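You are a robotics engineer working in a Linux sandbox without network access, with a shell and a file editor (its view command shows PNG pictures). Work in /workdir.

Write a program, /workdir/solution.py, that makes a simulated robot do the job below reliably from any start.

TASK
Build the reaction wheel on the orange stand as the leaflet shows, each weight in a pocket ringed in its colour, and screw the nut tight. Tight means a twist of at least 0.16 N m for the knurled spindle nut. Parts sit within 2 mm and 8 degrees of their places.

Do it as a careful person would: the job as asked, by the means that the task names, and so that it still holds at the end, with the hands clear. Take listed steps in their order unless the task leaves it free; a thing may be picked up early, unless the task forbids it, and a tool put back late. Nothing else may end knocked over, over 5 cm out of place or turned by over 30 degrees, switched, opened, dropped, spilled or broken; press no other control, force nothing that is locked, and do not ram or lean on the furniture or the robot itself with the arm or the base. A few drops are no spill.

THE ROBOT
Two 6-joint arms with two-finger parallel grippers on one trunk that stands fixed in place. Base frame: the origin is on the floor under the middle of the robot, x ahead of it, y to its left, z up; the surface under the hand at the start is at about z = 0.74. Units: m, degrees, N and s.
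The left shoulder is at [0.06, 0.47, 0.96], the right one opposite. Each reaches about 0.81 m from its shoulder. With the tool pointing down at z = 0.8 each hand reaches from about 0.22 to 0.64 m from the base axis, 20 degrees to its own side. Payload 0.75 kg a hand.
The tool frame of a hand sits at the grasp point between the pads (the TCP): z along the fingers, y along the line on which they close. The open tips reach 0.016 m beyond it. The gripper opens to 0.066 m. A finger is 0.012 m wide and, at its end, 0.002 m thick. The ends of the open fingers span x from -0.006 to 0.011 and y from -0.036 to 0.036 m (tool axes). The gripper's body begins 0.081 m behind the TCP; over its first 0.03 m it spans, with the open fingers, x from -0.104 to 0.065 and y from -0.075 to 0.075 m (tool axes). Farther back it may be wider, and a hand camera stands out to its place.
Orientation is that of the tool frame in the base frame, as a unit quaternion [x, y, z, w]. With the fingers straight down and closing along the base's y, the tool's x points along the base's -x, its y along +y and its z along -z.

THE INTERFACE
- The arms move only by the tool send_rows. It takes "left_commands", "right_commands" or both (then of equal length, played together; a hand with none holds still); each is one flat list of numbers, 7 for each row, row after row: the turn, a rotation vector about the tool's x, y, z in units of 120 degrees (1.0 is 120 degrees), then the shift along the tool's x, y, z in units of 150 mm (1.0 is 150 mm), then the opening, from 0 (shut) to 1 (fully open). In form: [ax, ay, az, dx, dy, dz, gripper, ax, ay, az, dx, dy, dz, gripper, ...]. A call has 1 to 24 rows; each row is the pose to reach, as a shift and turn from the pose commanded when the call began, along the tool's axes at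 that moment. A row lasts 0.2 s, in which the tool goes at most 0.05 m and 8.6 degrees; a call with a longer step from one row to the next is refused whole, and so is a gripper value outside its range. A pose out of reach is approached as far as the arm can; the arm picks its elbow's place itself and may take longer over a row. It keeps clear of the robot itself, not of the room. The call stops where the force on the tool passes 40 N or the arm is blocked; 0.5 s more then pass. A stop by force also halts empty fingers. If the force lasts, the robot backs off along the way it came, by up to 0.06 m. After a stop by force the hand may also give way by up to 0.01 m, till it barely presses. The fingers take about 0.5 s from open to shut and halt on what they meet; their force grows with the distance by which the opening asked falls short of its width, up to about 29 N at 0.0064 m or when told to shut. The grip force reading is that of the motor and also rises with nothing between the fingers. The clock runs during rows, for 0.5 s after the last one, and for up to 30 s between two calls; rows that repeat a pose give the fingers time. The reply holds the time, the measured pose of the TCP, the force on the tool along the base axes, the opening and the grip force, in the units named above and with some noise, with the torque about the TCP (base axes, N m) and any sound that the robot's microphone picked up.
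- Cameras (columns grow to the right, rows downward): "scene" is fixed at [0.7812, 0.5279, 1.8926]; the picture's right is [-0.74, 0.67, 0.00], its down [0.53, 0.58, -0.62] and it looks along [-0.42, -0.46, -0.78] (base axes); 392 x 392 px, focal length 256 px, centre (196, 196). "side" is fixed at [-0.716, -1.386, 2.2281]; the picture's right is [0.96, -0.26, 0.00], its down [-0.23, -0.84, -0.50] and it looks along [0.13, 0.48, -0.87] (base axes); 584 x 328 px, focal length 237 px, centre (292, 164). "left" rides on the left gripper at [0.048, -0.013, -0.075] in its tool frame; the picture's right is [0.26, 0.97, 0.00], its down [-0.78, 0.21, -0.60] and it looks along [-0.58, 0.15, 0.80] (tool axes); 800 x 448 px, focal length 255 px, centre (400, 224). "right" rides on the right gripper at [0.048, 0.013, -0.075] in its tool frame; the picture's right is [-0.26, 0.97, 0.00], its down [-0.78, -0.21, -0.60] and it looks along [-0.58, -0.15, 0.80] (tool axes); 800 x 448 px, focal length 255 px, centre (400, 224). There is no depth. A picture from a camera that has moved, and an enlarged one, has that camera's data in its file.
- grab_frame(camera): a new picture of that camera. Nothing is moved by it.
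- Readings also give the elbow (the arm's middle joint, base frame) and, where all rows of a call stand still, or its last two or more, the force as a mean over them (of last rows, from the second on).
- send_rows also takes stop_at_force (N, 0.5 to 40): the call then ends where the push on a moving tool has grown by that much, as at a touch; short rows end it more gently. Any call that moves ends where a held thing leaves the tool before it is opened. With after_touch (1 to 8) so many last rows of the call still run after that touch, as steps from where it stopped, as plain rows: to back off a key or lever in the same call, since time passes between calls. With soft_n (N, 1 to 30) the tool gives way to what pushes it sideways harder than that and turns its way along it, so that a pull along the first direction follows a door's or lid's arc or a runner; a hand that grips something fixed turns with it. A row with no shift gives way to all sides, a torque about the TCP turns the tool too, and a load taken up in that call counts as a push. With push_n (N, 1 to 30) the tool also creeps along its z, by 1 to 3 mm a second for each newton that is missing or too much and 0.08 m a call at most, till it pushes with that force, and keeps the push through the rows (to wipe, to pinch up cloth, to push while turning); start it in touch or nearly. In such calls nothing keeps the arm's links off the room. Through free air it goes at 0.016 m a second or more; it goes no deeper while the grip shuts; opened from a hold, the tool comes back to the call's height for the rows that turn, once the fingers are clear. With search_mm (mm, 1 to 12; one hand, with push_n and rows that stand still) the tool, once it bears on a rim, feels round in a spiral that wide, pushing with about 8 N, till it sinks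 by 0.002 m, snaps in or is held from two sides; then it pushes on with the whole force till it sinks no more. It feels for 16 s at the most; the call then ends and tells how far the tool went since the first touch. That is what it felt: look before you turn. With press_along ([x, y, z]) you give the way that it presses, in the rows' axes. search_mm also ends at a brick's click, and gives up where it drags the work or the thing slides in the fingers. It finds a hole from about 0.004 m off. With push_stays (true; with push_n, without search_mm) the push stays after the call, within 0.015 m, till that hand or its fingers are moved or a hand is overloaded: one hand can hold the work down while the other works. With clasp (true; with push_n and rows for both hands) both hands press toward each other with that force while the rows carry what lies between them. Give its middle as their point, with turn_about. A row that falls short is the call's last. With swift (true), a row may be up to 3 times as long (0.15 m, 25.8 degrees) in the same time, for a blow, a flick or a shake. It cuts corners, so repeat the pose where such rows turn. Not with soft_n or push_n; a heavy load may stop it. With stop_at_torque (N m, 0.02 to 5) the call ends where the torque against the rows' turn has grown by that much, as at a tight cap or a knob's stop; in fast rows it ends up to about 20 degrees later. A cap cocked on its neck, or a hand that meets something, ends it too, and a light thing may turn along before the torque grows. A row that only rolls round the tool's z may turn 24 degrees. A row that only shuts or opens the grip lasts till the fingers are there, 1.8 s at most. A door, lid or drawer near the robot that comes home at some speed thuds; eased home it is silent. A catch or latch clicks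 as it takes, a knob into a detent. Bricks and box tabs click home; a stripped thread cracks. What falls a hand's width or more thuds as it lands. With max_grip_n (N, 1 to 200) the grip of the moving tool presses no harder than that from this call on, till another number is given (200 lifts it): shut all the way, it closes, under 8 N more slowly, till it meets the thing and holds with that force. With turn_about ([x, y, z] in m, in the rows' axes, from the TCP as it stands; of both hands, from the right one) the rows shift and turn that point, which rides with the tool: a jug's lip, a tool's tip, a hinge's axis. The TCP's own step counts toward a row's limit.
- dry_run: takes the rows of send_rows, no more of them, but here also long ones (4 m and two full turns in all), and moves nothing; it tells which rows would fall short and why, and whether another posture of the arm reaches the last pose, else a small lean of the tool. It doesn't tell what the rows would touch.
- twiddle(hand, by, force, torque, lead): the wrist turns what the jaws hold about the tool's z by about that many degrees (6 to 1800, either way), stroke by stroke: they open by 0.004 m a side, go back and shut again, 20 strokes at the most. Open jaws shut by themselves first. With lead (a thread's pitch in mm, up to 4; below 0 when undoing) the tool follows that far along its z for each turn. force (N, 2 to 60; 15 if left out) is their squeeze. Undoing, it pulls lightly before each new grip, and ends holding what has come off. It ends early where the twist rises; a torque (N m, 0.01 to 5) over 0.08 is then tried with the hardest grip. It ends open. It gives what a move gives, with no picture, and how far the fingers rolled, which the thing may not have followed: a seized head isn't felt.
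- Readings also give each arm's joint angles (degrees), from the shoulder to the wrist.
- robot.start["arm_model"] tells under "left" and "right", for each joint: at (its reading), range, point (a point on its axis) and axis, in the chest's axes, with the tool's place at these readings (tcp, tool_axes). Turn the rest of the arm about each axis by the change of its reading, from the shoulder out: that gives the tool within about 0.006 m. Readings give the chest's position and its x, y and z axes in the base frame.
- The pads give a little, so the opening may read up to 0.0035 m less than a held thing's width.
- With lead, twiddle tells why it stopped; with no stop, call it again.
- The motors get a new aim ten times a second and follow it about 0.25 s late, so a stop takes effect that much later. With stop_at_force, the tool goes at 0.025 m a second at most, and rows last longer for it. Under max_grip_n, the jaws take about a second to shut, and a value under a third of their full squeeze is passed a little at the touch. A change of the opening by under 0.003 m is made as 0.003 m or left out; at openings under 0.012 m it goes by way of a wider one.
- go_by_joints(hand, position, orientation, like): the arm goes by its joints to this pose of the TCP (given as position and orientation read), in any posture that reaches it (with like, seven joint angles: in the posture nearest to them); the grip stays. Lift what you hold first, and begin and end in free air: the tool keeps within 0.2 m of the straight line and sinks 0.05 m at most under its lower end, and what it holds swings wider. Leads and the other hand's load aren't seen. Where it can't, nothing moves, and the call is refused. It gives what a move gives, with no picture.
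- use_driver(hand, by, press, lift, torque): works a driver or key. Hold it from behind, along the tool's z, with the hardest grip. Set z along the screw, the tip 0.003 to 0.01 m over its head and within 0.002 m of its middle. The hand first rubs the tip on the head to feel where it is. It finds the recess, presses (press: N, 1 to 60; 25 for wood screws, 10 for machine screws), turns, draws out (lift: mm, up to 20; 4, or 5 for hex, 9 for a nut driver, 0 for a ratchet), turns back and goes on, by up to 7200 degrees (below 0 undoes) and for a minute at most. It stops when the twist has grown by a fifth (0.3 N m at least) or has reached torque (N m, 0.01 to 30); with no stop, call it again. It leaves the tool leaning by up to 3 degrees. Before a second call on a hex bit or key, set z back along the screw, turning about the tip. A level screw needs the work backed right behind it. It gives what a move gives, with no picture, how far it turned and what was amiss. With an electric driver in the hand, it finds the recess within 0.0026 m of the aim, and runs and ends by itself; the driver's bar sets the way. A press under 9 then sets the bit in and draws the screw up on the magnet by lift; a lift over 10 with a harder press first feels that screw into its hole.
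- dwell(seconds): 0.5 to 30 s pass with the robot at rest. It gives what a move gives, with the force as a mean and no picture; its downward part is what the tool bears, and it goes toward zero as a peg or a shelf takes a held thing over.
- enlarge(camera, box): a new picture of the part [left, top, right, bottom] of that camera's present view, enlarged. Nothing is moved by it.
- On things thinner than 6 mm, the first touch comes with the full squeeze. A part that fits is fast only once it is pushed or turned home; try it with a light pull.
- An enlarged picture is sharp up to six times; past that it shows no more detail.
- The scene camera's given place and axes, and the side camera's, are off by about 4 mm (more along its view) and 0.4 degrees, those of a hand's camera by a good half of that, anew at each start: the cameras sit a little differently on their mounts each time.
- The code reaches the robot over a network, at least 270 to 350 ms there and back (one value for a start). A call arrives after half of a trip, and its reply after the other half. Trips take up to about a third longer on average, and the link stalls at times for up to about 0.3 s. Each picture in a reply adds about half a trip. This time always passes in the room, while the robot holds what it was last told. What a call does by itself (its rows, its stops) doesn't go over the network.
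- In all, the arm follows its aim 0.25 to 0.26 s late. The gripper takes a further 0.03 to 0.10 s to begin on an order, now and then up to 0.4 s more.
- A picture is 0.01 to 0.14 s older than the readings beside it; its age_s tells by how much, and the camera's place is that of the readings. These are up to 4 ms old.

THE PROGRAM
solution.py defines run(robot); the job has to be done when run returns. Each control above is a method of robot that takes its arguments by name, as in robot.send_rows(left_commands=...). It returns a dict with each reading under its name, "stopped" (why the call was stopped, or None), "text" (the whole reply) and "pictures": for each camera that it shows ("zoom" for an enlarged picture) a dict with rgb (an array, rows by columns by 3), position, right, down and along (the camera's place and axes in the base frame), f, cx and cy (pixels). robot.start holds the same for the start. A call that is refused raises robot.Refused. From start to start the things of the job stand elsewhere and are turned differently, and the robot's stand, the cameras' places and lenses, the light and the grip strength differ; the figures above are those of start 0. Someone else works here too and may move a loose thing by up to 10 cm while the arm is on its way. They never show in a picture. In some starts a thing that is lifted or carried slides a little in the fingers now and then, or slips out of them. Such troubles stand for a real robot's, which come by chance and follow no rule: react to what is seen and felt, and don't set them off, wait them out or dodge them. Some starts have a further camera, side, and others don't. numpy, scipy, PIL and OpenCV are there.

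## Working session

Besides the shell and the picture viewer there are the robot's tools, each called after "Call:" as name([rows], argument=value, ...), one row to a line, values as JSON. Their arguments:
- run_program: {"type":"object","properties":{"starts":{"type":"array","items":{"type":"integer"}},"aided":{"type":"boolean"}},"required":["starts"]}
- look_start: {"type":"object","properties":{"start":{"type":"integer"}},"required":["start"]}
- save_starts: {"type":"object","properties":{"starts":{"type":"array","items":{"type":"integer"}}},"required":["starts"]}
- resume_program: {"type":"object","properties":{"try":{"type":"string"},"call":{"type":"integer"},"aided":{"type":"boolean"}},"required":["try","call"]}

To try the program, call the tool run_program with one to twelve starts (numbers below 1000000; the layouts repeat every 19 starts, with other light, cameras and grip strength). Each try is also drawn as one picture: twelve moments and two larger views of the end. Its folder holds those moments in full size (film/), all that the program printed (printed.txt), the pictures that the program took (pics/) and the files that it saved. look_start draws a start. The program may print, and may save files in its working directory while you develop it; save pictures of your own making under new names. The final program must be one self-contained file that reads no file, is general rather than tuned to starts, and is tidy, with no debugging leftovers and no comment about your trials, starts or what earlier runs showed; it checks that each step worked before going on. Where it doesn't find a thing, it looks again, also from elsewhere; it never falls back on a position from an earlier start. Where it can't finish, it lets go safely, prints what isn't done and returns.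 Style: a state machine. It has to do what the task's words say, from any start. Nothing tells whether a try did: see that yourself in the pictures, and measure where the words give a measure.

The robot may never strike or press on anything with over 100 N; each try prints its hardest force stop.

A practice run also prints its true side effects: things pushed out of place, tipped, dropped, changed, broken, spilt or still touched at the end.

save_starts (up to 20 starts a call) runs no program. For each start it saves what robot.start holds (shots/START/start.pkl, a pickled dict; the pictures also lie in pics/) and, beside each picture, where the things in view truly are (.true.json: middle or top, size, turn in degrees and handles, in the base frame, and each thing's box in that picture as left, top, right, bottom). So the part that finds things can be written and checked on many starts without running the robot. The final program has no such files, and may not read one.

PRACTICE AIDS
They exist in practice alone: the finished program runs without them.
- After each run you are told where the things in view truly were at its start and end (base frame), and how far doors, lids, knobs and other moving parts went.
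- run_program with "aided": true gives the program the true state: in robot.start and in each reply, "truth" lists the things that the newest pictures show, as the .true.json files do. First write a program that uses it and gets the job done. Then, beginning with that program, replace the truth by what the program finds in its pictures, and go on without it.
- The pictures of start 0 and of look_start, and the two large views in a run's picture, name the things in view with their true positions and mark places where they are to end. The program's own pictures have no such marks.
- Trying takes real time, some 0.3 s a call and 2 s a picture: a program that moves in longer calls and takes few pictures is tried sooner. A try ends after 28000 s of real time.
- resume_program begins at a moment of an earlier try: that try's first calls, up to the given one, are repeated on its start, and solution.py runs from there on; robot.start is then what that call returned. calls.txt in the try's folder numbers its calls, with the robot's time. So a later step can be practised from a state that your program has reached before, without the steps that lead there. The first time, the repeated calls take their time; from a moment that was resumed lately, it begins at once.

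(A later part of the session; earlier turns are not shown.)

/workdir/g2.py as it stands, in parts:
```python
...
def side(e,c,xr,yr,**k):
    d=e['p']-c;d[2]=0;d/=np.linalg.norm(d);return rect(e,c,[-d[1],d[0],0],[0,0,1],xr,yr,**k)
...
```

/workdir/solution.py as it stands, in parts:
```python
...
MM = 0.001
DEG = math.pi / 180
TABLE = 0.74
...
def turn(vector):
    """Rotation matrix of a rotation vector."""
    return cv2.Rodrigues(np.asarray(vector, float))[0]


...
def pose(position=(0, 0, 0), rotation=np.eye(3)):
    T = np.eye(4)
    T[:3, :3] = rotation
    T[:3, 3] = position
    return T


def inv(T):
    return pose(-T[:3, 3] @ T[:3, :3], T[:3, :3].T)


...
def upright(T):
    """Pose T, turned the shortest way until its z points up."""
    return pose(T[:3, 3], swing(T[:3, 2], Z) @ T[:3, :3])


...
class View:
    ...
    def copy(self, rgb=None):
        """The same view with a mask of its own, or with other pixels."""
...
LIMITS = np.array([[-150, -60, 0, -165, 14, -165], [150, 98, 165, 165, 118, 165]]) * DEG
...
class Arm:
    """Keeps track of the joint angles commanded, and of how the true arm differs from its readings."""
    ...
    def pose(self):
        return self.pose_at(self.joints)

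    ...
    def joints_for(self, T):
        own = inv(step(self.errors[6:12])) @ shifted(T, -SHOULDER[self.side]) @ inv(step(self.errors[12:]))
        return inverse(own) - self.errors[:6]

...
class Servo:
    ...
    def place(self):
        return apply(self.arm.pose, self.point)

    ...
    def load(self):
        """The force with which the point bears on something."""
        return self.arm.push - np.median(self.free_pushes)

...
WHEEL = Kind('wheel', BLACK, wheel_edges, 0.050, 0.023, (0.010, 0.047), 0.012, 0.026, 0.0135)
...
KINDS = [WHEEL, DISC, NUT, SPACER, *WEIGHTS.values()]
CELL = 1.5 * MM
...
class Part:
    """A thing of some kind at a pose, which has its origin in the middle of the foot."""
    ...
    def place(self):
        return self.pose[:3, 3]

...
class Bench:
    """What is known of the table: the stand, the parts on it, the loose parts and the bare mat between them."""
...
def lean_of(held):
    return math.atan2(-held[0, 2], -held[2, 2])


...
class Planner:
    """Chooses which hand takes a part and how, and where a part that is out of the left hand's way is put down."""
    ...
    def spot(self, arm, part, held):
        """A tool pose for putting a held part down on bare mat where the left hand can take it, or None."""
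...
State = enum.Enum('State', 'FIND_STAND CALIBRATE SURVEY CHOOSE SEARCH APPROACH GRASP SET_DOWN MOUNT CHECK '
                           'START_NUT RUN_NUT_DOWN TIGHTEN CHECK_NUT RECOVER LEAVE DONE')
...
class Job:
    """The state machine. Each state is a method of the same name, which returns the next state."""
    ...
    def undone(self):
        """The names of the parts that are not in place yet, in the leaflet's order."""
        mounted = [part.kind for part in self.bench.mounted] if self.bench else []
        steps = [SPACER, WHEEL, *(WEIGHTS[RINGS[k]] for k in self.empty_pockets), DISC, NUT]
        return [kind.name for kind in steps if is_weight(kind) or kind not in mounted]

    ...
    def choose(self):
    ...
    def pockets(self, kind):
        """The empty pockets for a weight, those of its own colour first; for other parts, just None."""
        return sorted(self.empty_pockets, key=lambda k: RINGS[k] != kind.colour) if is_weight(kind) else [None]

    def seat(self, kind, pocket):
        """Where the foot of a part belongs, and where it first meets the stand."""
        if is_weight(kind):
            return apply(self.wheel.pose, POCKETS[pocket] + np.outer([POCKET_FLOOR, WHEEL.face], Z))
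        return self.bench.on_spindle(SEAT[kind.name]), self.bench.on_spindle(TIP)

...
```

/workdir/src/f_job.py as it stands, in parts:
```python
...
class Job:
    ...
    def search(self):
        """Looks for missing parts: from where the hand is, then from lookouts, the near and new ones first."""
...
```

```bash
cd /workdir; wc -l ly*.py; cat ly3.py; cat src/d_bench.py
```

```text
  18 ly1.py
  23 ly2.py
   4 ly3.py
  45 total
__name__='x';exec(open('/workdir/fv.py').read())
out=pickle.load(open('tmp/ly.pkl','rb'))
for o in out:
    if not o[0] and o[3]-o[2]>-0.05 and o[5]>0.7:print(np.array(o[:8],float),o[8])


# ---------------------------------------------------------------- the parts, and finding them

# rim: radii between which its top shows `colour`; width: where it is gripped; tips: height of the finger tips then.
Kind = namedtuple('Kind', 'name colour shape radius height rim face width tips reversible', defaults=[False])
STAND = Kind('stand', ORANGE, stand_edges, 0.085, 0.095, (0.030, 0.052), 0.010, 0, 0)
SPACER = Kind('spacer', BLUE, spacer_edges, 0.013, 0.010, (0.008, 0.012), 0.010, 0.026, 0.002, True)
WHEEL = Kind('wheel', BLACK, wheel_edges, 0.050, 0.023, (0.010, 0.047), 0.012, 0.026, 0.0135)
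DISC = Kind('clamp disc', GREY, disc_edges, 0.039, 0.013, (0.014, 0.036), 0.003, 0.026, 0.005)
NUT = Kind('nut', GREEN, nut_edges, 0.015, 0.015, (0.006, 0.013), 0.015, 0.030, 0.004)
WEIGHTS = {colour: Kind(f'{name} weight', colour, weight_edges, 0.007, 0.020, (0, 0.0045), 0.020, 0.014, 0.011, True)
           for colour, name in ((RED, 'red'), (GREY, 'steel'), (YELLOW, 'brass'))}
RINGS = (YELLOW, GREY, RED, GREY) * 2
FLAT = [WHEEL, DISC]
KINDS = [WHEEL, DISC, NUT, SPACER, *WEIGHTS.values()]

CELL = 1.5 * MM
GRID = np.dstack(np.broadcast_arrays(np.arange(0.18, 0.82, CELL)[:, None], np.arange(-0.42, 0.58, CELL), TABLE))


def is_weight(kind):
    return kind.shape is weight_edges


def shades(kind):
    """The colours that a part may show: brass can look orange, and the wheel's underside grey."""
    return {YELLOW: (YELLOW, ORANGE), BLACK: (BLACK, GREY)}.get(kind.colour, kind.colour)


def round_share(mask, inner, outer):
    """For each cell, the share of a ring round it that the mask covers."""
    steps = np.arange(-math.ceil(outer / CELL), math.ceil(outer / CELL) + 1) * CELL
    radii = np.hypot(*np.meshgrid(steps, steps))
    ring = ((radii >= inner) & (radii <= outer)).astype(np.float32)
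    return cv2.filter2D(mask.astype(np.float32), -1, ring / ring.sum(), borderType=cv2.BORDER_CONSTANT)


def spots(plan, kind):
    """The places in a colour plan of the table that look like a kind of thing, the likeliest first."""
    inside = round_share(plan == kind.colour, *kind.rim)
    around = round_share(plan == MAT, kind.radius + 4 * MM, kind.radius + 14 * MM)
    alone = round_share(plan == kind.colour, kind.radius + 2 * MM, kind.radius + 8 * MM) < 0.36
    score = (inside + around) * (inside > (0.45 if kind.radius >= WHEEL.radius else 0.65)) * (around > 0.3) * alone
    places = []
    while score.max() > 0 and len(places) < 8:
        places.append(GRID[np.unravel_index(score.argmax(), score.shape)])
        score[norm(GRID - places[-1]) < kind.radius + 12 * MM] = 0
    return places


def spun(poses, angles):
    return [T @ pose(rotation=turn(Z * angle * DEG)) for T in poses for angle in angles]


def measure(view, kind, T, reach, freedom, angles=(0,), names=None):
    """Finds a thing within `reach` of pose T, or turned from it by one of the angles; first by colour, if named."""
    spacing = max(reach / 5, 0.5 * MM)
    by_colour = names is not None and kind is not WHEEL
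    guide = view.copy(np.dstack([names == kind.colour] * 3) * np.float32(60)) if by_colour else view
    T = best_match(guide, kind.shape, spun(shifts(T, reach, spacing, T[:2, :3]), angles), spacing)
    return fit(view, kind.shape, T, freedom, max(1.5 * spacing, 1.2 * MM))


def solid(view, mask, point):
    """A mask without what is as thin as the rings round the pockets, at the distance of a point."""
    width = max(2, round(4.3 * MM * view.scale(point)))
    brush = cv2.getStructuringElement(cv2.MORPH_ELLIPSE, (width, width))
    return cv2.morphologyEx(np.uint8(mask), cv2.MORPH_OPEN, brush)


def sunken(kind, seen):
    """Whether a sighting would put a part into the table."""
    return Part(kind, seen.pose).lowest < -8 * MM


def measure_among(view, kind, middles, attitudes, spacing, freedom):
    """Finds a part that has its middle near one of some points and its axes near one of some rotations."""
    own_colour, options = solid(view, colours(view) == kind.colour, middles.mean(0)), []
    guide = view if kind is WHEEL else view.copy(0.25 * view.rgb + np.float32(60) * own_colour[..., None])
    for axes in attitudes:
        poses = np.tile(pose(rotation=axes), (len(middles), 1, 1))
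        poses[:, :3, 3] = middles - kind.height / 2 * axes[:, 2]
        scores = match_scores(guide, kind.shape, poses, spacing)
        options.append((scores.max(), poses[scores.argmax()]))
    sightings = []
    for _, T in sorted(options, key=lambda option: -option[0])[:3 + len(options) // 12]:
        rough = fit(view, kind.shape, T, freedom, 1.5 * spacing)
        sightings.append(fit(view, kind.shape, rough.pose, freedom, 1 * MM))
    return max(sightings, key=lambda each: each.quality * min(each.seen, 0.8) - 0.2 * sunken(kind, each))


def measure_lying(view, kind, point):
    """Finds a part that lies on its side on the table, about on the line of sight to a point."""
    grid = shifts(pose(view.point_at(view.project(point), kind.radius)), 7.5 * MM, 1.5 * MM)
    attitudes = [turn(Z * heading * DEG) @ turn(Y * 90 * DEG) for heading in range(0, 180, 12)]
    freedom = np.array([10 * DEG, 0, 0, 1 * MM, 5 * MM, 5 * MM])
    return measure_among(view, kind, np.array(grid)[:, :3, 3], attitudes, 1.5 * MM, freedom)


def measure_wedged(view, kind, mouth):
    """Finds a weight that is stuck aslant in the mouth of a pocket."""
    grid = shifts(pose(mouth + 3.3 * MM * Z), 3 * MM, 1 * MM)
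    attitudes = [turn(Z * heading * DEG) @ turn(Y * tilt * DEG)
                 for tilt in (20, 35, 50, 65) for heading in range(0, 360, 10)]
    return measure_among(view, kind, np.array(grid)[:, :3, 3], attitudes, 1 * MM, leeway(10, 0, 1, 1))


def measure_tumbled(view, kind, point, on_wheel=False):
    """Finds a part that lies anyhow, at any height up to the spindle's tip, about on the line of sight to a point."""
    eye, spacing = view.camera[:3, 3], math.hypot(kind.radius, kind.height / 2) / 6
    sight = (point - eye) / norm(point - eye)
    heights, levels, steps = ((0.070, 0.078), 2, 5) if on_wheel else ((0.004, TIP + 0.005), 7, 3)
    far, near = (max((TABLE + height - eye[2]) / sight[2], 0.06) for height in heights)
    grid = [T for distance in np.geomspace(near, far, levels)
            for T in shifts(pose(eye + distance * sight, swing(Z, sight)), steps * spacing, spacing)]
    attitudes = [turn(Z * heading) @ turn(Y * tilt) @ turn(Z * spin * DEG)
                 for tilt in np.arange(0, 121 if kind.reversible else 181, 15) * DEG
                 for heading in np.linspace(0, 2 * math.pi, max(1, round(24 * math.sin(tilt))), endpoint=False)
                 for spin in (range(0, 45, 9) if kind is WHEEL and tilt < 2 else (0,))]
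    middles, freedom = np.array(grid)[:, :3, 3], leeway(15, 10 * (kind is WHEEL), 20, 20)
    top, underside = ([axes for axes in attitudes if side * axes[:, 2] @ sight < 0.1] for side in (1, -1))
    if kind.reversible:
        return measure_among(view, kind, middles, top, spacing, freedom)
    sightings = [measure_among(view, kind, middles, side, spacing, freedom) for side in (top, underside)]
    for T in [T for seen in sightings for T in look_alikes(Part(kind, seen.pose), eye)]:
        rough = measure(view, kind, T, 6 * MM, freedom, range(0, 45, 3) if kind is WHEEL else (0,))
        sightings.append(fit(view, kind.shape, rough.pose, freedom, 1.5 * MM))
    return max(sightings, key=lambda each: 0 if sunken(kind, each) else each.merit)


def look_alikes(part, eye):
    """The other poses in which a round part shows the same outline: turned over, or half round the line of sight."""
    half_turn = pose(part.middle, turn(math.pi * (part.middle - eye) / norm(part.middle - eye))) @ pose(-part.middle)
    return part.reversed, half_turn @ part.pose, half_turn @ part.reversed


def ring_colours(view, names, T):
    """The colour of each ring of a wheel at pose T; None where it cannot be told."""
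    seen = colours_at(view, names, apply(T, POCKETS[:, None] + 8.9 * MM * ring_of(24) + WHEEL.face * Z))
    votes = np.array([(seen == RED).sum(1), (seen == GREY).sum(1), np.isin(seen, (YELLOW, ORANGE)).sum(1)])
    return [(RED, GREY, YELLOW)[v.argmax()] if v.max() >= 6 else None for v in votes.T]


def yellow_first(view, names, T):
    """The wheel's pose with x through the yellow pockets, which is along its slotted bore."""
    rings = ring_colours(view, names, T)
    marks = [sum(rings[(start + k) % 8] == colour for k, colour in enumerate(RINGS))
             for start in range(4)]
    return T @ pose(rotation=turn(Z * np.argmax(marks) * 45 * DEG)) if max(marks) >= 4 else None


def looks_empty(view, mouth):
    """Whether a picture shows nothing but the dark inside of a pocket."""
    points = mouth + np.vstack([radius * MM * ring_of(12) for radius in (2, 5)])
    return (colours_at(view, colours(view), points) == BLACK).mean() > 0.9


def find_parts(view, names):
    """The loose parts that stand on the table in a picture, as (kind, pose)."""
    found, plans = [], {}
    for kind in KINDS:
        if kind.face not in plans:
            plans[kind.face] = colours_at(view, names, GRID + kind.face * Z)
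        for place in spots(plans[kind.face], kind):
            taken = any(norm(T[:3, 3] - place) < other.radius + kind.radius for other, T in found)
            if taken or norm(place - view.camera[:3, 3]) > 0.45:
                continue
            if kind is WHEEL:
                seen = measure(view, kind, pose(place), 10 * MM, leeway(0, 10, 5, 0), range(0, 45, 5))
                T = yellow_first(view, names, seen.pose)
            else:
                seen = measure(view, kind, pose(place), 10 * MM, leeway(0, 0, 5, 0), names=names)
                T = seen.pose
            if T is None or seen.quality <= 0.6 or seen.seen <= 0.7:
                continue
            if not is_weight(kind) or measure_lying(view, kind, place + kind.face * Z).quality < seen.quality + 0.05:
                found.append((kind, T))
    return found


class Part:
    """A thing of some kind at a pose, which has its origin in the middle of the foot."""

    def __init__(self, kind, T):
        self.kind, self.pose = kind, T

    @property
    def place(self):
        return self.pose[:3, 3]

    @property
    def middle(self):
        return apply(self.pose, self.kind.height / 2 * Z)

    @property
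    def flipped(self):
        """Its pose when the top is taken for the foot."""
        return self.pose @ pose(self.kind.height * Z, turn(Y * math.pi))

    @property
    def reversed(self):
        """Its pose when it is turned over with its rim left in place."""
        return self.pose @ pose(self.kind.face * Z, turn(Y * math.pi))

    @property
    def stray(self):
        """Whether it does anything but stand level on the table."""
        return tilt_of(self.pose) > 3 * DEG or self.place[2] > TABLE + 5 * MM

    @property
    def toppled(self):
        return tilt_of(self.pose) > 25 * DEG

    @property
    def face_down(self):
        return self.pose[2, 2] < -0.3

    @property
    def lowest(self):
        """The height of its lowest point over the table."""
        rings = [(self.kind.radius, 0), (self.kind.radius, self.kind.face), (self.kind.width / 2, self.kind.height)]
        return min(apply(self.pose, radius * ring_of(16) + height * Z)[:, 2].min() for radius, height in rings) - TABLE

    def corners(self, margin=0.0):
        """Points round its foot and its top."""
        rim = (self.kind.radius + margin) * ring_of(16)
        return apply(self.pose, np.vstack([rim, rim + (self.kind.height + margin) * Z]))

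    def posts(self):
        """Upright cylinders that enclose it, as (point on the axis, radius, height of the top over that point)."""
        if tilt_of(self.pose) > 5 * DEG:
            offsets = self.corners() - self.middle
            return [(self.middle, norm(offsets[:, :2]).max(), offsets[:, 2].max())]
        return [(self.place, self.kind.radius, self.kind.face), (self.place, self.kind.width / 2, self.kind.height)]

    def overlaps(self, other):
        return norm(self.middle - other.middle) < 0.8 * (self.kind.radius + other.kind.radius)

    def shows(self, view, names, colour, heights=(1.0,)):
        """The share of it that has some colour in a picture, taken at these fractions of the height of its face."""
        ring = np.mean(self.kind.rim) * ring_of(12)
        points = apply(self.pose, np.array([ring + height * self.kind.face * Z for height in heights]))
        return np.isin(colours_at(view, names, points), colour).mean()


# ---------------------------------------------------------------- the bench

# Heights on the stand: the spindle's tip, and the seats of the parts.
TIP, SEAT = 0.095, {'spacer': 0.044, 'wheel': 0.054, 'clamp disc': 0.077, 'nut': 0.0905}
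POCKET_FLOOR = 0.003
# Points on the front and the sides of the gripper's body.
BODY = MM * np.array([(x, y, z) for x in np.linspace(-104, 65, 12) for y in np.linspace(-75, 75, 11)
                      for z in (-81, -110, -140) if z == -81 or x in (-104, 65) or abs(y) == 75])


@functools.cache
def hand_points(opening):
    """Points on the fingers and under the gripper's body, with the room that each of them needs."""
    blades = [tip + share * (corner - tip) for blade in fingers(opening)[:2] for tip in blade[:4] for corner in blade
              for share in (0, 0.06, 0.12, 0.25, 0.45, 0.7, 1)]
    points = np.vstack([np.unique(np.round(blades, 3), axis=0), *fingers(opening)[2:], BODY])
    return points, np.interp(-points[:, 2], [-0.005, 0.081], [2 * MM, 8 * MM])


class Bench:
    """What is known of the table: the stand, the parts on it, the loose parts and the bare mat between them."""

    def __init__(self, stand):
        self.stand, self.mounted, self.loose = stand, [], []
        self.bare = np.zeros(GRID.shape[:2], bool)
        self.clutter = np.zeros(GRID.shape[:2])

    def on_spindle(self, height):
        return self.stand[:3, 3] + height * Z

    def knows(self, part):
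        return any(other.kind is part.kind and part.overlaps(other) for other in self.loose + self.mounted)

    def note(self, view, is_real):
        """Brings the knowledge up to date with a picture. Parts that are new in it have to pass a test."""
        names, view = colours(view), view.copy()
        view.hide(Part(WHEEL, pose(self.on_spindle(0.057))).corners(1 * MM) if len(self.mounted) > 1
                  else Part(NUT, pose(self.on_spindle(0.040))).corners(8 * MM))
        strays = [part for part in self.loose if part.stray]
        found = [part for part in itertools.starmap(Part, find_parts(view, names))
                 if not any(map(part.overlaps, strays)) and (self.knows(part) or is_real(part))]
        unchanged = [part for part in self.loose if part not in strays and not any(map(part.overlaps, found))
                     and part.shows(view, names, MAT) < 0.9]
        self.loose = strays + unchanged + found
        self.bare |= (colours_at(view, names, GRID) == MAT) & (norm(GRID - view.camera[:3, 3]) < 0.6)
        for place, radius in [(self.on_spindle(0), STAND.radius)] + [(part.place, part.kind.radius) for part in found]:
            self.bare |= norm(GRID - place) < radius + 0.012
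        # Whatever else covers the mat, such as the leaflet, is taken for a steep hill.
        self.clutter = 1.8 * CELL * cv2.distanceTransform((~self.bare).astype(np.uint8), cv2.DIST_L2, 3)

    def mouths(self):
        """The mouths of the mounted wheel's pockets that hold no weight yet."""
        mouths = [mouth for wheel in self.mounted[1:2] for mouth in apply(wheel.pose, POCKETS + WHEEL.face * Z)]
        return [mouth for mouth in mouths if all(norm((part.place - mouth)[:2]) > 0.01 for part in self.mounted)]

    def patches(self, view, kind):
        """Points where a picture shows something like a part that nothing known accounts for, the likeliest first."""
        names, view, blocked = colours(view), view.copy(), []
        for part in self.loose + [part for part in self.mounted if part.kind.colour == kind.colour]:
            view.hide(part.corners(1.5 * MM))
        low = SEAT['clamp disc' if self.mounted[1:] else 'spacer']
        view.hide(np.vstack([self.on_spindle(height) + 6 * MM * ring_of(8) for height in (low, TIP)]))
        for mouth in self.mouths():
            if looks_empty(view, mouth):
                view.hide(mouth + 11.5 * MM * ring_of(16))
            elif view.sees(mouth + 5 * MM * ring_of(6)).all() and norm(mouth - view.camera[:3, 3]) < 0.2:
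                blocked.append(mouth)
        coloured = np.isin(names, shades(kind)) & (names != ORANGE) & (view.free > 0)
        mask = solid(view, coloured, view.point_at(view.middle, 0.05 if self.mounted[1:] else 0.03))
        _, _, stats, pixels = cv2.connectedComponentsWithStats(mask)
        expected, options = math.pi * (kind.radius ** 2 + kind.height ** 2 / 16), []
        for area, pixel in zip(stats[1:, cv2.CC_STAT_AREA], pixels[1:]):
            point = view.point_at(pixel, 0.03)
            oddness = abs(math.log(area / view.scale(point) ** 2 / expected))
            if oddness < 1.8 and norm(point - view.camera[:3, 3]) < 0.33:
                options.append((oddness, point))
        return [point for _, point in sorted(options, key=first)[:4]] + blocked * is_weight(kind)

    def identify(self, view, kind, point):
        """Takes in the part that an enlarged picture shows about a point, however it lies."""
        names, options = colours(view), [(measure_tumbled(view, kind, point), 0.8)]
        if is_weight(kind):
            options.append((measure_lying(view, kind, point), 0.7))
            if norm(view.point_at(view.project(point), 0.074) - self.on_spindle(0.074)) < WHEEL.radius:
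                options.append((measure_tumbled(view, kind, point, on_wheel=True), 0.78))
            options += [(measure_wedged(view, kind, mouth), 0.7) for mouth in self.mouths()
                        if norm(view.project(mouth) - view.project(point)) < 12 * MM * view.scale(mouth)]
        for seen, bar in sorted(options, key=lambda option: option[1] - option[0].quality):
            dev.show('stray', view, kind, seen, pose(point))  #dev
            if seen.quality < bar:
                break
            part = self.settled(view, names, Part(kind, seen.pose)) if seen.seen > 0.6 else None
            if part and not self.knows(part):
                return self.loose.append(part)

    def settled(self, view, names, part):
        """A sighted part, made to rest on the table if it nearly does; None if its colour or its place belie it."""
        kind, heights = part.kind, (0.1, 0.3, 0.5, 0.7, 0.9)
        if part.shows(view, names, shades(kind), heights) < 0.3:
            return None
        if is_weight(kind) and part.shows(view, names, BLACK, heights) > (0.35 if kind.colour == GREY else 0.1):
            return None
        T = part.flipped if kind.reversible and part.pose[2, 2] < 0 else part.pose
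        T = yellow_first(view, names, T) if kind is WHEEL and not part.toppled else T
        if T is None:
            return None
        part = Part(kind, levelled(T) if abs(T[2, 2]) > math.cos(4 * DEG) else T)
        height, sight = part.lowest, part.middle - view.camera[:3, 3]
        if height < 7 * MM:
            part.pose = shifted(part.pose, -height * sight / sight[2])
        borne = height < 0.025 or norm((part.middle - self.on_spindle(0))[:2]) < WHEEL.radius + kind.radius
        return part if borne and self.bare[self.cells(part.middle[None])].all() else None

    def cells(self, points):
        return tuple(np.clip((points - GRID[0, 0])[:, :2] / CELL, 0, np.array(self.bare.shape) - 1).astype(int).T)

    def free_round(self, places):
        """The radius of bare, empty mat round each place."""
        to_clutter = CELL * cv2.distanceTransform(self.bare.astype(np.uint8), cv2.DIST_L2, 3)[self.cells(places)]
        to_parts = [norm((places - place)[:, :2]) - radius for part in self.loose for place, radius, _ in part.posts()]
        return np.min([to_clutter - 0.01, norm(places - self.on_spindle(0)) - STAND.radius, *to_parts], axis=0)

    def room(self, points, but=None, finished=False):
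        """For each point, about how far it is from everything on the table, except one part."""
        stack = [(0.042, 0.040), (0.015, 0.044), (0.006, TIP)] + [(WHEEL.radius, 0.080), (0.015, 0.091)] * finished
        posts = [(self.on_spindle(0), radius, top) for radius, top in stack]
        posts += [post for part in self.loose + self.mounted if part is not but for post in part.posts()]
        places, radii, tops = (np.array(column) for column in zip(*posts))
        offsets = points[:, None] - places
        to_posts = np.maximum(norm(offsets[..., :2]) - radii, offsets[..., 2] - tops).min(1)
        to_plate = norm(np.maximum(np.abs(apply(inv(self.stand), points)) - PLATE * MM, 0))
        hill = self.clutter[self.cells(points)]
        to_hill = np.where(hill > 5 * MM, 0.5 * (points[:, 2] - TABLE - hill), 1.0)
        return np.min([to_posts, to_plate, to_hill], axis=0)
```

```bash
cd /workdir; ls runs | tail -50 | tr '\n' ' '; cat ed.py; head -30 tt27.py; nproc
```

```text
048_start62 048_start63 048_start64 048_start65 048_start66 048_start67 049_start64 050_start68 050_start69 050_start70 050_start71 050_start72 050_start73 050_start74 050_start75 050_start76 050_start77 050_start78 050_start79 051_start80 051_start81 051_start82 051_start83 051_start84 051_start85 051_start86 051_start87 051_start88 051_start89 051_start90 051_start91 052_start80 052_start85 052_start87 052_start90 052_start91 053_start90 054_start90 055_start90 056_start90 057_start80 058_start80 059_start109 059_start92 059_start93 059_start94 059_start95 059_start96 059_start97 059_start98 def sub(path,*pairs):
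    path='/workdir/src/'+path+'.py';s=open(path).read()
    for a,b in pairs:
        assert a in s,(path,a)
        s=s.replace(a,b)
    open(path,'w').write(s)
def between(path,a,b,new):
    path='/workdir/src/'+path+'.py';s=open(path).read();i=s.index(a);j=s.index(b,i+1) if b else len(s)
    open(path,'w').write(s[:i]+new+s[j:])
exec(open('/workdir/tt26.py').read())
def solid(view,kind,point):
    w=max(2,round(4.2*MM*view.scale(point)))
    return cv2.morphologyEx(np.uint8(colours(view)==kind.colour),cv2.MORPH_OPEN,cv2.getStructuringElement(cv2.MORPH_ELLIPSE,(w,w)))
def among(view,kind,middles,attitudes,spacing,freedom,mask,n):
    guide=view.copy(0.25*view.rgb+np.float32(60)*mask[...,None]);options=[]
    for axes in attitudes:
        poses = np.tile(pose(rotation=axes), (len(middles), 1, 1));poses[:, :3, 3] = middles - kind.height / 2 * axes[:, 2]
        scores = match_scores(guide, kind.shape, poses, spacing);options.append((scores.max(), poses[scores.argmax()]))
    S=[]
    for _, T in sorted(options, key=lambda option: -option[0])[:n]:
        rough = fit(view, kind.shape, T, freedom, 1.5 * spacing);S.append(fit(view, kind.shape, rough.pose, freedom, 1 * MM))
    return max(S,key=lambda s:s.quality*min(s.seen,.8))
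def variant(opened,centre,hs,nd,sp,reach,n=14):
    def f(view,kind,point):
        point=view.point_at(view.project(point),.072);mask=solid(view,kind,point) if opened else np.uint8(colours(view)==kind.colour)
        if centre:
            _,_,st,px=cv2.connectedComponentsWithStats(solid(view,kind,point))
            if len(px)>1:
                d=norm(px[1:]-view.project(point));
                if d.min()<.015*view.scale(point):point=view.point_at(px[1:][d.argmin()],.072)
        eye=view.camera[:3,3];sight=(point-eye)/norm(point-eye);across=swing(Z,sight)
        far,near=(max((TABLE+h-eye[2])/sight[2],.06) for h in hs)
        grid=[T for d in np.geomspace(near,far,nd) for T in shifts(pose(eye+d*sight,across),reach*sp,sp)]
        att=[turn(Z*h)@turn(Y*t) for t in np.arange(0,121,15)*DEG for h in np.linspace(0,2*math.pi,max(1,round(24*math.sin(t))),endpoint=False)]
        return among(view,kind,np.array(grid)[:,:3,3],[a for a in att if a[:,2]@sight<.1],sp,leeway(15,0,20,20),mask,n)
    return f
sel=lambda c:c[3][2]>TABLE+.072
for a in [(1,0,(.004,.1),7,.002,3),(1,1,(.004,.1),7,.002,3),(0,0,(.070,.078),2,.002,5),(1,0,(.070,.078),2,.002,5),(1,1,(.070,.078),2,.0015,4),(1,0,(.073,.073),1,.0015,7)]:print(a,end=' ');trial(variant(*a),sel)
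2
```

```bash
cd /workdir; cat > psim.py <<'E'
import sys,pickle,glob,copy,numpy as np,time
import importlib.util
spec=importlib.util.spec_from_file_location('S','/workdir/tmp/cur.py');S=importlib.util.module_from_spec(spec);spec.loader.exec_module(S)
globals().update({k:v for k,v in vars(S).items() if not k.startswith('__')})
np.set_printoptions(precision=1,suppress=True,linewidth=200)
def restore(d):
    K={k.name:k for k in KINDS};part=lambda t:Part(K[t[0]],t[1].copy())
    job=Job.__new__(Job);job.arms={}
    for k,a in d['arms'].items():
        arm=Arm.__new__(Arm);arm.side=k
        for n,v in a.items():setattr(arm,n,K.get(v) if n=='holding' else v)
        job.arms[k]=arm
    job.left,job.right=job.arms['left'],job.arms['right']
    b=job.bench=Bench(d['stand']);b.bare=np.unpackbits(d['bare'])[:b.bare.size].reshape(b.bare.shape)>0
    b.clutter=1.8*CELL*cv2.distanceTransform((~b.bare).astype(np.uint8),cv2.DIST_L2,3)
    b.mounted=[part(t) for t in d['mounted']];b.loose=[part(t) for t in d['loose']];job.empty_pockets=list(d['empty'])
    job.wheel=b.mounted[1] if len(b.mounted)>1 else None;job.planner=Planner(b,job.left,job.right);job.setbacks=0;job.plan=None
    return job
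def sim(job,verbose=False):
    log=[];worst=0
    for _ in range(40):
        if not job.undone():return True,log,worst
        if job.choose() is not State.APPROACH:return False,log,worst
        p=job.plan;b=job.bench;kind=p.part.kind;T=p.part.pose@inv(p.held);sh=p.arm.joints_for(T)[1]/DEG;worst=max(worst,sh)
        b.loose.remove(p.part)
        if p.spot is not None:
            worst=max(worst,p.arm.joints_for(p.spot)[1]/DEG)
            P=p.spot@p.held;b.loose.append(Part(kind,pose(np.r_[P[:2,3],TABLE],upright(P)[:3,:3])))
            log.append('%s%s(%d,%d) l%.0f s%.0f'%(p.arm.side[0].upper(),kind.name[:3],*(p.part.place[:2]/MM),lean_of(p.held)/DEG,sh));continue
        k=job.pockets(kind)[0];seat,mouth=job.seat(kind,k)
        part=Part(kind,pose(seat,b.stand[:3,:3]@turn(Z*90*DEG)));b.mounted.append(part)
        if kind is WHEEL:job.wheel=part
        if k is not None:job.empty_pockets.remove(k)
    return False,log,worst
def first_snap(run):
    sn=pickle.load(open(f'runs/{run}/snaps.pkl','rb'))
    return next(v[1] for k,v in sorted(sn.items()) if v[0]=='CHOOSE')
if __name__=='__main__':
    lim=float(sys.argv[1]);S.LIMITS[1][1]=lim*DEG
    for run in sys.argv[2:]:
        t=time.time();ok,log,worst=sim(restore(first_snap(run)))
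        print(run,int(run.split('start')[1])%19,ok,'%.0f'%worst,'%.0fs'%(time.time()-t),log,flush=True)
E
cp solution.py tmp/cur.py
R1=$(ls runs | grep -E '^050_start7[3-9]|^051_start8[0-1]' | tr '\n' ' '); R2=$(ls runs | grep -E '^051_start(8[2-9]|9)' | tr '\n' ' ')
(OMP_NUM_THREADS=1 python3 psim.py 66 $R1 > tmp/ps1.txt 2>&1 &  OMP_NUM_THREADS=1 python3 psim.py 66 $R2 > tmp/ps2.txt 2>&1; wait); cat tmp/ps1.txt tmp/ps2.txt
```

```text
Traceback (most recent call last):
  File "/workdir/psim.py", line 41, in <module>
    t=time.time();ok,log,worst=sim(restore(first_snap(run)))
                                           ~~~~~~~~~~^^^^^
  File "/workdir/psim.py", line 37, in first_snap
    return next(v[1] for k,v in sorted(sn.items()) if v[0]=='CHOOSE')
StopIteration
Traceback (most recent call last):
  File "/workdir/psim.py", line 41, in <module>
    t=time.time();ok,log,worst=sim(restore(first_snap(run)))
                                           ~~~~~~~~~~^^^^^
  File "/workdir/psim.py", line 36, in first_snap
    sn=pickle.load(open(f'runs/{run}/snaps.pkl','rb'))
                   ~~~~^^^^^^^^^^^^^^^^^^^^^^^^^^^^^^
FileNotFoundError: [Errno 2] No such file or directory: 'runs/051_start82/snaps.pkl'
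```

```bash
cd /workdir; python3 - <<'E' > tmp/lay.txt
import glob,pickle,os
best={}
for f in sorted(glob.glob('runs/0[3-5]*/snaps.pkl'),reverse=True):
    run=f.split('/')[1];L=int(run.split('start')[1])%19
    if L in best:continue
    try:sn=pickle.load(open(f,'rb'))
    except Exception:continue
    c=[v[1] for k,v in sorted(sn.items()) if v[0]=='CHOOSE']
    if c and len(c[0]['loose'])==12 and not c[0]['mounted']:best[L]=run
print(' '.join(best[k] for k in sorted(best)))
E
cat tmp/lay.txt; R1=$(cut -d' ' -f1-9 tmp/lay.txt); R2=$(cut -d' ' -f10- tmp/lay.txt)
(OMP_NUM_THREADS=1 python3 psim.py 66 $R1 > tmp/ps1.txt 2>&1 &  OMP_NUM_THREADS=1 python3 psim.py 66 $R2 > tmp/ps2.txt 2>&1; wait); cat tmp/ps1.txt tmp/ps2.txt
```

```text
Traceback (most recent call last):
  File "<stdin>", line 8, in <module>
TypeError: '<' not supported between instances of 'str' and 'int'
```

```bash
cd /workdir; sed -i "s/for k,v in sorted(sn.items()) if v\[0\]=='CHOOSE')/for k,v in sn.items() if isinstance(k,int) and v[0]=='CHOOSE')/" psim.py; python3 - <<'E' > tmp/lay.txt
import glob,pickle,os
best={}
for f in sorted(glob.glob('runs/0[2-5]*/snaps.pkl'),reverse=True):
    run=f.split('/')[1];L=int(run.split('start')[1])%19
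    if L in best:continue
    try:sn=pickle.load(open(f,'rb'))
    except Exception:continue
    c=[v[1] for k,v in sn.items() if isinstance(k,int) and v[0]=='CHOOSE']
    if c and len(c[0]['loose'])==12 and not c[0]['mounted']:best[L]=run
print(' '.join(best[k] for k in sorted(best)))
E
cat tmp/lay.txt; R1=$(cut -d' ' -f1-9 tmp/lay.txt); R2=$(cut -d' ' -f10- tmp/lay.txt)
(OMP_NUM_THREADS=1 python3 psim.py 66 $R1 > tmp/ps1.txt 2>&1 &  OMP_NUM_THREADS=1 python3 psim.py 66 $R2 > tmp/ps2.txt 2>&1; wait); cat tmp/ps1.txt tmp/ps2.txt
```

```text
031_start1 031_start4 031_start13
Setback: no way to take the red weight.
031_start1 1 False 62 2s ['Rbra(492,-55) l15 s55', 'Rste(432,-114) l15 s40']
031_start4 4 True 63 4s ['Lred(585,104) l30 s59', 'Rred(495,-147) l15 s44', 'Rste(508,-58) l15 s56', 'Rste(551,-187) l15 s48', 'Rcla(577,-57) l25 s63']
031_start13 13 True 65 4s ['Rbra(459,-94) l15 s44', 'Rste(510,-77) l15 s54', 'Rste(552,-25) l30 s59', 'Rbra(574,15) l40 s65', 'Rcla(582,-104) l20 s60', 'Lnut(587,184) l10 s58']
```

```bash
cd /workdir; python3 - <<'E'
import glob,pickle,os
for f in sorted(glob.glob('runs/0[4-5]*/snaps.pkl'),reverse=True)[:14]:
    try:sn=pickle.load(open(f,'rb'))
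    except Exception as e:print(f,e);continue
    print(f,len(sn),[(k,v[0],len(v[1]['loose'])) for k,v in list(sn.items())[:4] if isinstance(k,int)])
E
```

```text
runs/059_start98/snaps.pkl 89 [(40, 'SURVEY', 0), (70, 'APPROACH', 12), (73, 'GRASP', 12), (76, 'RECOVER', 11)]
runs/059_start97/snaps.pkl 90 [(40, 'SURVEY', 0), (70, 'APPROACH', 12), (72, 'GRASP', 12), (87, 'RECOVER', 11)]
runs/059_start96/snaps.pkl 93 [(40, 'SURVEY', 0), (71, 'APPROACH', 12), (73, 'GRASP', 12), (87, 'MOUNT', 11)]
runs/059_start95/snaps.pkl 100 [(40, 'SURVEY', 0), (69, 'APPROACH', 12), (72, 'GRASP', 12), (86, 'MOUNT', 11)]
runs/059_start94/snaps.pkl 95 [(40, 'SURVEY', 0), (69, 'APPROACH', 12), (71, 'GRASP', 12), (87, 'MOUNT', 11)]
runs/059_start93/snaps.pkl 98 [(39, 'SURVEY', 0), (70, 'APPROACH', 12), (72, 'GRASP', 12), (89, 'RECOVER', 11)]
runs/059_start92/snaps.pkl 98 [(40, 'SURVEY', 0), (69, 'APPROACH', 12), (71, 'GRASP', 12), (74, 'RECOVER', 11)]
runs/059_start109/snaps.pkl 96 [(40, 'SURVEY', 0), (69, 'APPROACH', 12), (71, 'GRASP', 12), (84, 'MOUNT', 11)]
runs/052_start91/snaps.pkl 75 [(40, 'SURVEY', 0), (71, 'APPROACH', 12), (73, 'GRASP', 12), (87, 'MOUNT', 11)]
runs/052_start90/snaps.pkl 69 [(40, 'SURVEY', 0), (67, 'SEARCH', 10), (78, 'APPROACH', 12), (80, 'GRASP', 12)]
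runs/052_start87/snaps.pkl 83 [(40, 'SURVEY', 0), (69, 'SEARCH', 12), (80, 'APPROACH', 12), (83, 'GRASP', 12)]
runs/052_start85/snaps.pkl 68 [(40, 'SURVEY', 0), (69, 'APPROACH', 12), (73, 'GRASP', 13), (88, 'MOUNT', 12)]
runs/052_start80/snaps.pkl 68 [(39, 'SURVEY', 0), (68, 'APPROACH', 12), (70, 'GRASP', 12), (84, 'MOUNT', 11)]
runs/050_start79/snaps.pkl 91 [(40, 'SURVEY', 0), (71, 'APPROACH', 12), (74, 'GRASP', 13), (77, 'RECOVER', 12)]
```

```bash
cd /workdir; sed -i "s/v\[0\]=='CHOOSE')/v[0]=='APPROACH')/" psim.py; python3 - <<'E' > tmp/lay.txt
import glob,pickle,os
best={}
for f in sorted(glob.glob('runs/0[2-5]*/snaps.pkl'),reverse=True):
    run=f.split('/')[1];L=int(run.split('start')[1])%19
    if L in best:continue
    try:sn=pickle.load(open(f,'rb'))
    except Exception:continue
    c=[v[1] for k,v in sn.items() if isinstance(k,int) and v[0]=='APPROACH']
    if c and len(c[0]['loose'])==12 and not c[0]['mounted']:best[L]=run
print(' '.join(best[k] for k in sorted(best)))
E
cat tmp/lay.txt; R1=$(cut -d' ' -f1-9 tmp/lay.txt); R2=$(cut -d' ' -f10- tmp/lay.txt)
(OMP_NUM_THREADS=1 python3 psim.py 66 $R1 > tmp/ps1.txt 2>&1 &  OMP_NUM_THREADS=1 python3 psim.py 66 $R2 > tmp/ps2.txt 2>&1; wait); cat tmp/ps1.txt tmp/ps2.txt
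```

```text
059_start95 059_start96 059_start97 059_start98 052_start80 048_start62 048_start63 048_start64 048_start65 052_start85 048_start67 052_start87 050_start69 050_start70 059_start109 052_start91 059_start92 059_start93 059_start94
059_start95 0 True 66 3s ['Rste(564,-99) l15 s56', 'Rste(508,-51) l15 s53', 'Rste(414,-140) l15 s33', 'Rred(583,55) l50 s66', 'Rcla(600,-14) l35 s63']
Setback: no way to take the red weight.
059_start96 1 False 62 2s ['Rbra(493,-56) l15 s55', 'Rste(432,-115) l15 s40']
Setback: no way to take the steel weight.
059_start97 2 False 63 4s ['Rste(507,-68) l15 s52', 'Rste(390,-131) l15 s32', 'Rste(544,11) l30 s62', 'Rred(580,0) l35 s63']
059_start98 3 True 65 3s ['Rste(411,-122) l15 s35', 'Rste(554,19) l35 s63', 'Rbra(598,-3) l40 s65', 'Rcla(616,-89) l30 s61', 'Lnut(603,192) l15 s57']
052_start80 4 True 63 4s ['Lred(583,103) l30 s59', 'Rred(497,-148) l15 s44', 'Rste(508,-57) l15 s57', 'Rste(553,-188) l15 s48', 'Rcla(577,-57) l25 s63']
Setback: no way to take the clamp disc.
048_start62 5 False 61 6s ['Lred(587,102) l30 s61', 'Rste(497,-111) l15 s48', 'Rbra(532,-75) l15 s59', 'Rred(436,-175) l15 s35', 'Rste(374,-156) l15 s31', 'Rste(545,-21) l30 s60']
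048_start63 6 True 65 2s ['Rred(510,-143) l15 s44', 'Rste(445,-90) l15 s42', 'Rcla(584,-94) l20 s60']
048_start64 7 True 62 4s ['Rste(502,-196) l15 s40', 'Rste(495,-104) l15 s47', 'Rred(548,-170) l15 s48', 'Rste(540,-45) l20 s60', 'Rcla(603,-91) l25 s62', 'Lnut(604,134) l25 s62']
Setback: no way to take the brass weight.
048_start65 8 False 64 3s ['Rste(487,-120) l15 s46', 'Rred(470,-178) l15 s39', 'Rbra(573,1) l40 s64']
052_start85 9 True 65 3s ['Lred(619,64) l35 s65', 'Rste(449,-113) l15 s41', 'Rste(579,-149) l15 s57', 'Rcla(597,-44) l35 s63', 'Lnut(673,168) l30 s65']
048_start67 10 True 62 3s ['Rste(422,-101) l15 s41', 'Rste(483,-113) l15 s47', 'Rred(407,-176) l10 s35', 'Rste(527,4) l30 s62', 'Rcla(585,-122) l20 s61', 'Lnut(602,129) l25 s62']
052_start87 11 True 65 5s ['Lbra(619,66) l35 s65', 'Rste(483,-155) l15 s43', 'Rred(424,-189) l15 s34', 'Rste(399,-136) l15 s35', 'Rste(554,-11) l35 s62', 'Rcla(595,-117) l25 s62']
050_start69 12 True 65 3s ['Rred(436,-122) l15 s42', 'Rbra(400,-142) l15 s36', 'Rred(534,-21) l30 s62', 'Rste(600,-25) l50 s65', 'Rcla(562,-119) l20 s59']
050_start70 13 True 65 4s ['Rste(510,-77) l15 s53', 'Rbra(459,-94) l15 s44', 'Rste(551,-25) l30 s59', 'Rbra(573,15) l40 s65', 'Rcla(581,-104) l20 s60', 'Lnut(586,184) l10 s58']
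059_start109 14 True 66 5s ['Lred(595,95) l30 s63', 'Rred(364,-141) l15 s30', 'Rste(399,-164) l15 s31', 'Rbra(412,-109) l15 s38', 'Rste(527,-106) l15 s52', 'Rcla(600,-29) l35 s66', 'Lnut(580,197) l5 s59']
052_start91 15 True 66 4s ['Rste(478,-147) l15 s42', 'Rred(330,-152) l10 s29', 'Rbra(564,19) l40 s66', 'Rste(599,-22) l40 s65', 'Rcla(588,-98) l25 s60']
059_start92 16 True 66 3s ['Rste(473,-117) l15 s46', 'Rste(437,-116) l15 s41', 'Rcla(575,-91) l25 s61']
Setback: no way to take the clamp disc.
059_start93 17 False 62 4s ['Rred(573,-131) l15 s54', 'Rste(509,-64) l15 s52', 'Rbra(444,-105) l15 s39', 'Rbra(543,-2) l25 s61', 'Rste(602,-42) l30 s62']
Setback: no way to take the clamp disc.
059_start94 18 False 62 3s ['Rste(515,-104) l15 s53', 'Rbra(499,-67) l15 s55', 'Rste(384,-144) l15 s33']
```

```bash
cd /workdir; R="059_start96 059_start97 048_start62 048_start65 059_start93 059_start94"
(OMP_NUM_THREADS=1 python3 psim.py 68 $R > tmp/ps1.txt 2>&1 &  OMP_NUM_THREADS=1 python3 psim.py 98 $R > tmp/ps2.txt 2>&1; wait); cat tmp/ps1.txt tmp/ps2.txt;  OMP_NUM_THREADS=1 python3 psim.py 69.5 $R
```

```text
Setback: no way to take the red weight.
059_start96 1 False 62 3s ['Rbra(493,-56) l15 s55', 'Rste(432,-115) l15 s40']
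059_start97 2 True 66 5s ['Rste(507,-68) l15 s52', 'Rste(390,-131) l15 s32', 'Rste(544,11) l30 s62', 'Rred(580,0) l35 s63', 'Rste(581,40) l45 s66', 'Rcla(590,-109) l20 s59', 'Lnut(603,156) l20 s61']
Setback: no way to take the clamp disc.
048_start62 5 False 61 6s ['Lred(587,102) l30 s61', 'Rste(497,-111) l15 s48', 'Rbra(532,-75) l15 s59', 'Rred(436,-175) l15 s35', 'Rste(374,-156) l15 s31', 'Rste(545,-21) l30 s60']
Setback: no way to take the brass weight.
048_start65 8 False 66 3s ['Rste(487,-120) l15 s46', 'Rred(470,-178) l15 s39', 'Rbra(573,1) l40 s64']
Setback: no way to take the clamp disc.
059_start93 17 False 62 5s ['Rred(573,-131) l15 s54', 'Rste(509,-64) l15 s52', 'Rbra(444,-105) l15 s39', 'Rbra(543,-2) l25 s61', 'Rste(602,-42) l30 s62']
059_start94 18 True 66 3s ['Rste(515,-104) l15 s53', 'Rbra(499,-67) l15 s55', 'Rste(384,-144) l15 s33', 'Rcla(643,-71) l45 s66']
059_start96 1 True 70 3s ['Rbra(493,-56) l15 s55', 'Rste(432,-115) l15 s40', 'Rred(612,16) l50 s70', 'Rcla(601,-73) l30 s63', 'Lnut(616,115) l40 s63']
059_start97 2 True 66 5s ['Rste(507,-68) l15 s52', 'Rste(390,-131) l15 s32', 'Rste(544,11) l30 s62', 'Rred(580,0) l35 s63', 'Rste(581,40) l45 s66', 'Rcla(590,-109) l20 s59', 'Lnut(603,156) l20 s61']
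048_start62 5 True 70 5s ['Rste(497,-111) l15 s48', 'Rbra(532,-75) l15 s59', 'Rred(436,-175) l15 s35', 'Rste(374,-156) l15 s31', 'Rste(545,-21) l30 s60', 'Rcla(615,5) l50 s70']
048_start65 8 True 69 4s ['Rste(487,-120) l15 s46', 'Rred(470,-178) l15 s39', 'Rbra(573,1) l40 s64', 'Rbra(583,36) l50 s69', 'Rcla(594,-87) l30 s60']
059_start93 17 True 71 5s ['Rred(573,-131) l15 s54', 'Rste(509,-64) l15 s52', 'Rbra(444,-105) l15 s39', 'Rbra(543,-2) l25 s61', 'Rste(602,-42) l30 s62', 'Rcla(624,29) l50 s71', 'Lnut(623,231) l15 s57']
059_start94 18 True 66 3s ['Rste(515,-104) l15 s53', 'Rbra(499,-67) l15 s55', 'Rste(384,-144) l15 s33', 'Rcla(643,-71) l45 s66']
Setback: no way to take the red weight.
059_start96 1 False 62 3s ['Rbra(493,-56) l15 s55', 'Rste(432,-115) l15 s40']
059_start97 2 True 66 5s ['Rste(507,-68) l15 s52', 'Rste(390,-131) l15 s32', 'Rste(544,11) l30 s62', 'Rred(580,0) l35 s63', 'Rste(581,40) l45 s66', 'Rcla(590,-109) l20 s59', 'Lnut(603,156) l20 s61']
Setback: no way to take the clamp disc.
048_start62 5 False 63 5s ['Rste(497,-111) l15 s48', 'Rbra(532,-75) l15 s59', 'Rred(436,-175) l15 s35', 'Rste(374,-156) l15 s31', 'Rste(545,-21) l30 s60']
048_start65 8 True 69 4s ['Rste(487,-120) l15 s46', 'Rred(470,-178) l15 s39', 'Rbra(573,1) l40 s64', 'Rbra(583,36) l50 s69', 'Rcla(594,-87) l30 s60']
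Setback: no way to take the clamp disc.
059_start93 17 False 62 5s ['Rred(573,-131) l15 s54', 'Rste(509,-64) l15 s52', 'Rbra(444,-105) l15 s39', 'Rbra(543,-2) l25 s61', 'Rste(602,-42) l30 s62']
059_start94 18 True 66 3s ['Rste(515,-104) l15 s53', 'Rbra(499,-67) l15 s55', 'Rste(384,-144) l15 s33', 'Rcla(643,-71) l45 s66']
```

```bash
cd /workdir; grep -h "plan " runs/05[0-9]*/log.txt runs/04[5-9]*/log.txt | python3 -c "
import sys,re
for l in sys.stdin:
    m=re.search(r'joints \[([^\]]*)\]',l)
    j=[float(v) for v in m.group(1).split()]
    if j[1]>66.5:print(l.strip()[:150])
" | sort | head -60; grep -l "at its end" runs/*/log.txt
```

```text
plan left brass weight [626.5  77.1 740. ] cost 114.7 lean 45 joints [-26.5  68.9  41.6 -43.9  45.9  69.2] [561.7 221.6 742.4]
plan left brass weight [626.6  77.  740. ] cost 115.0 lean 45 joints [-26.6  69.1  41.1 -44.   45.8  69. ] [560.4 222.  742.4]
plan left brass weight [627.9  78.6 740. ] cost 115.1 lean 45 joints [-26.2  69.2  40.9 -43.8  46.3  69.4] [562.8 221.  742.4]
plan left red weight [607.9  94.1 740. ] cost 125.6 lean 50 joints [-21.2  74.5  32.3 -53.8  62.8  94.4] [548.9 245.1 740. ]
plan left red weight [623.   65.7 740. ] cost 115.8 lean 30 joints [-36.1  66.9  38.9   0.7  42.8   1.7] [559.9 230.2 740. ]
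plan left wheel [510.1 188.7 763. ] cost 116.5 lean 60 joints [-10.   67.3  50.  -54.9  92.2  35.5] [436.2 307.1 783.1]
plan left wheel [519.4 204.6 763. ] cost 116.9 lean 60 joints [ -8.2  68.5  47.5 -54.5  93.7  35. ] [468.8 319.8 783.1]
plan right brass weight [585.9  38.7 740. ] cost 111.0 lean 50 joints [43.6 68.5 45.   3.3 18.  -7.4] [379.5  28.9 742.4]
plan right brass weight [586.6  40.5 740. ] cost 111.0 lean 50 joints [43.6 69.1 43.8  3.3 18.8 -7.6] [377.9  29.2 742.4]
plan right clamp disc [382.5 144.3 753. ] cost 116.0 lean 60 joints [ 76.   69.3  46.1 -66.7  53.2   8.8] [267.6 117.3 778.9]
plan right clamp disc [616.8  26.7 740. ] cost 115.4 lean 50 joints [42.7 71.2 40.7 -4.7 16.   2.9] [349.8  11.3 740. ]
plan right clamp disc [617.2  27.  740. ] cost 115.3 lean 50 joints [42.7 71.3 40.5 -4.3 15.8  2.4] [349.5  11.4 740. ]
plan right clamp disc [618.   25.9 740. ] cost 115.3 lean 50 joints [42.5 71.2 40.8 -4.1 15.8  2.2] [349.6  11.  740. ]
plan right clamp disc [621.9  14.8 740. ] cost 115.1 lean 50 joints [40.9 70.1 42.4  2.  16.  -0.4] [364.9  -0.2 740. ]
plan right clamp disc [650.1 -66.2 740. ] cost 113.8 lean 45 joints [35.5 67.3 46.7 -2.7 22.9 -3.3] [340.2  32.8 740. ]
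plan right red weight [571.  45. 740.] cost 109.3 lean 45 joints [44.3 67.4 44.1  2.1 23.1  0.7] [383.6  18.5 742.4]
plan right red weight [575.5  44.8 740. ] cost 109.6 lean 45 joints [44.1 67.9 43.1  1.3 23.9  1.6] [382.8  19.5 742.4]
plan right red weight [576.6  44.3 740. ] cost 109.1 lean 45 joints [44.1 68.6 41.8  0.  24.7  2.5] [382.9  19.2 742.4]
plan right red weight [611.1  23.7 740. ] cost 110.9 lean 50 joints [40.8 70.4 40.7  3.1 20.2 -4.4] [375.4  13.3 742.4]
plan right red weight [611.1  24.  740. ] cost 110.9 lean 50 joints [40.8 70.7 40.1  3.6 20.  -5.2] [376.5  13.6 742.4]
plan right red weight [612.5  24.3 740. ] cost 111.6 lean 50 joints [40.8 71.  39.4  3.4 20.7 -5. ] [375.9  13.8 742.4]
plan right steel weight [587.7  40.6 740. ] cost 130.3 lean 45 joints [ 47.7  73.3  31.8 -25.8  35.   40.3] [356.7  80.4 741.2]
runs/059_start109/log.txt
```

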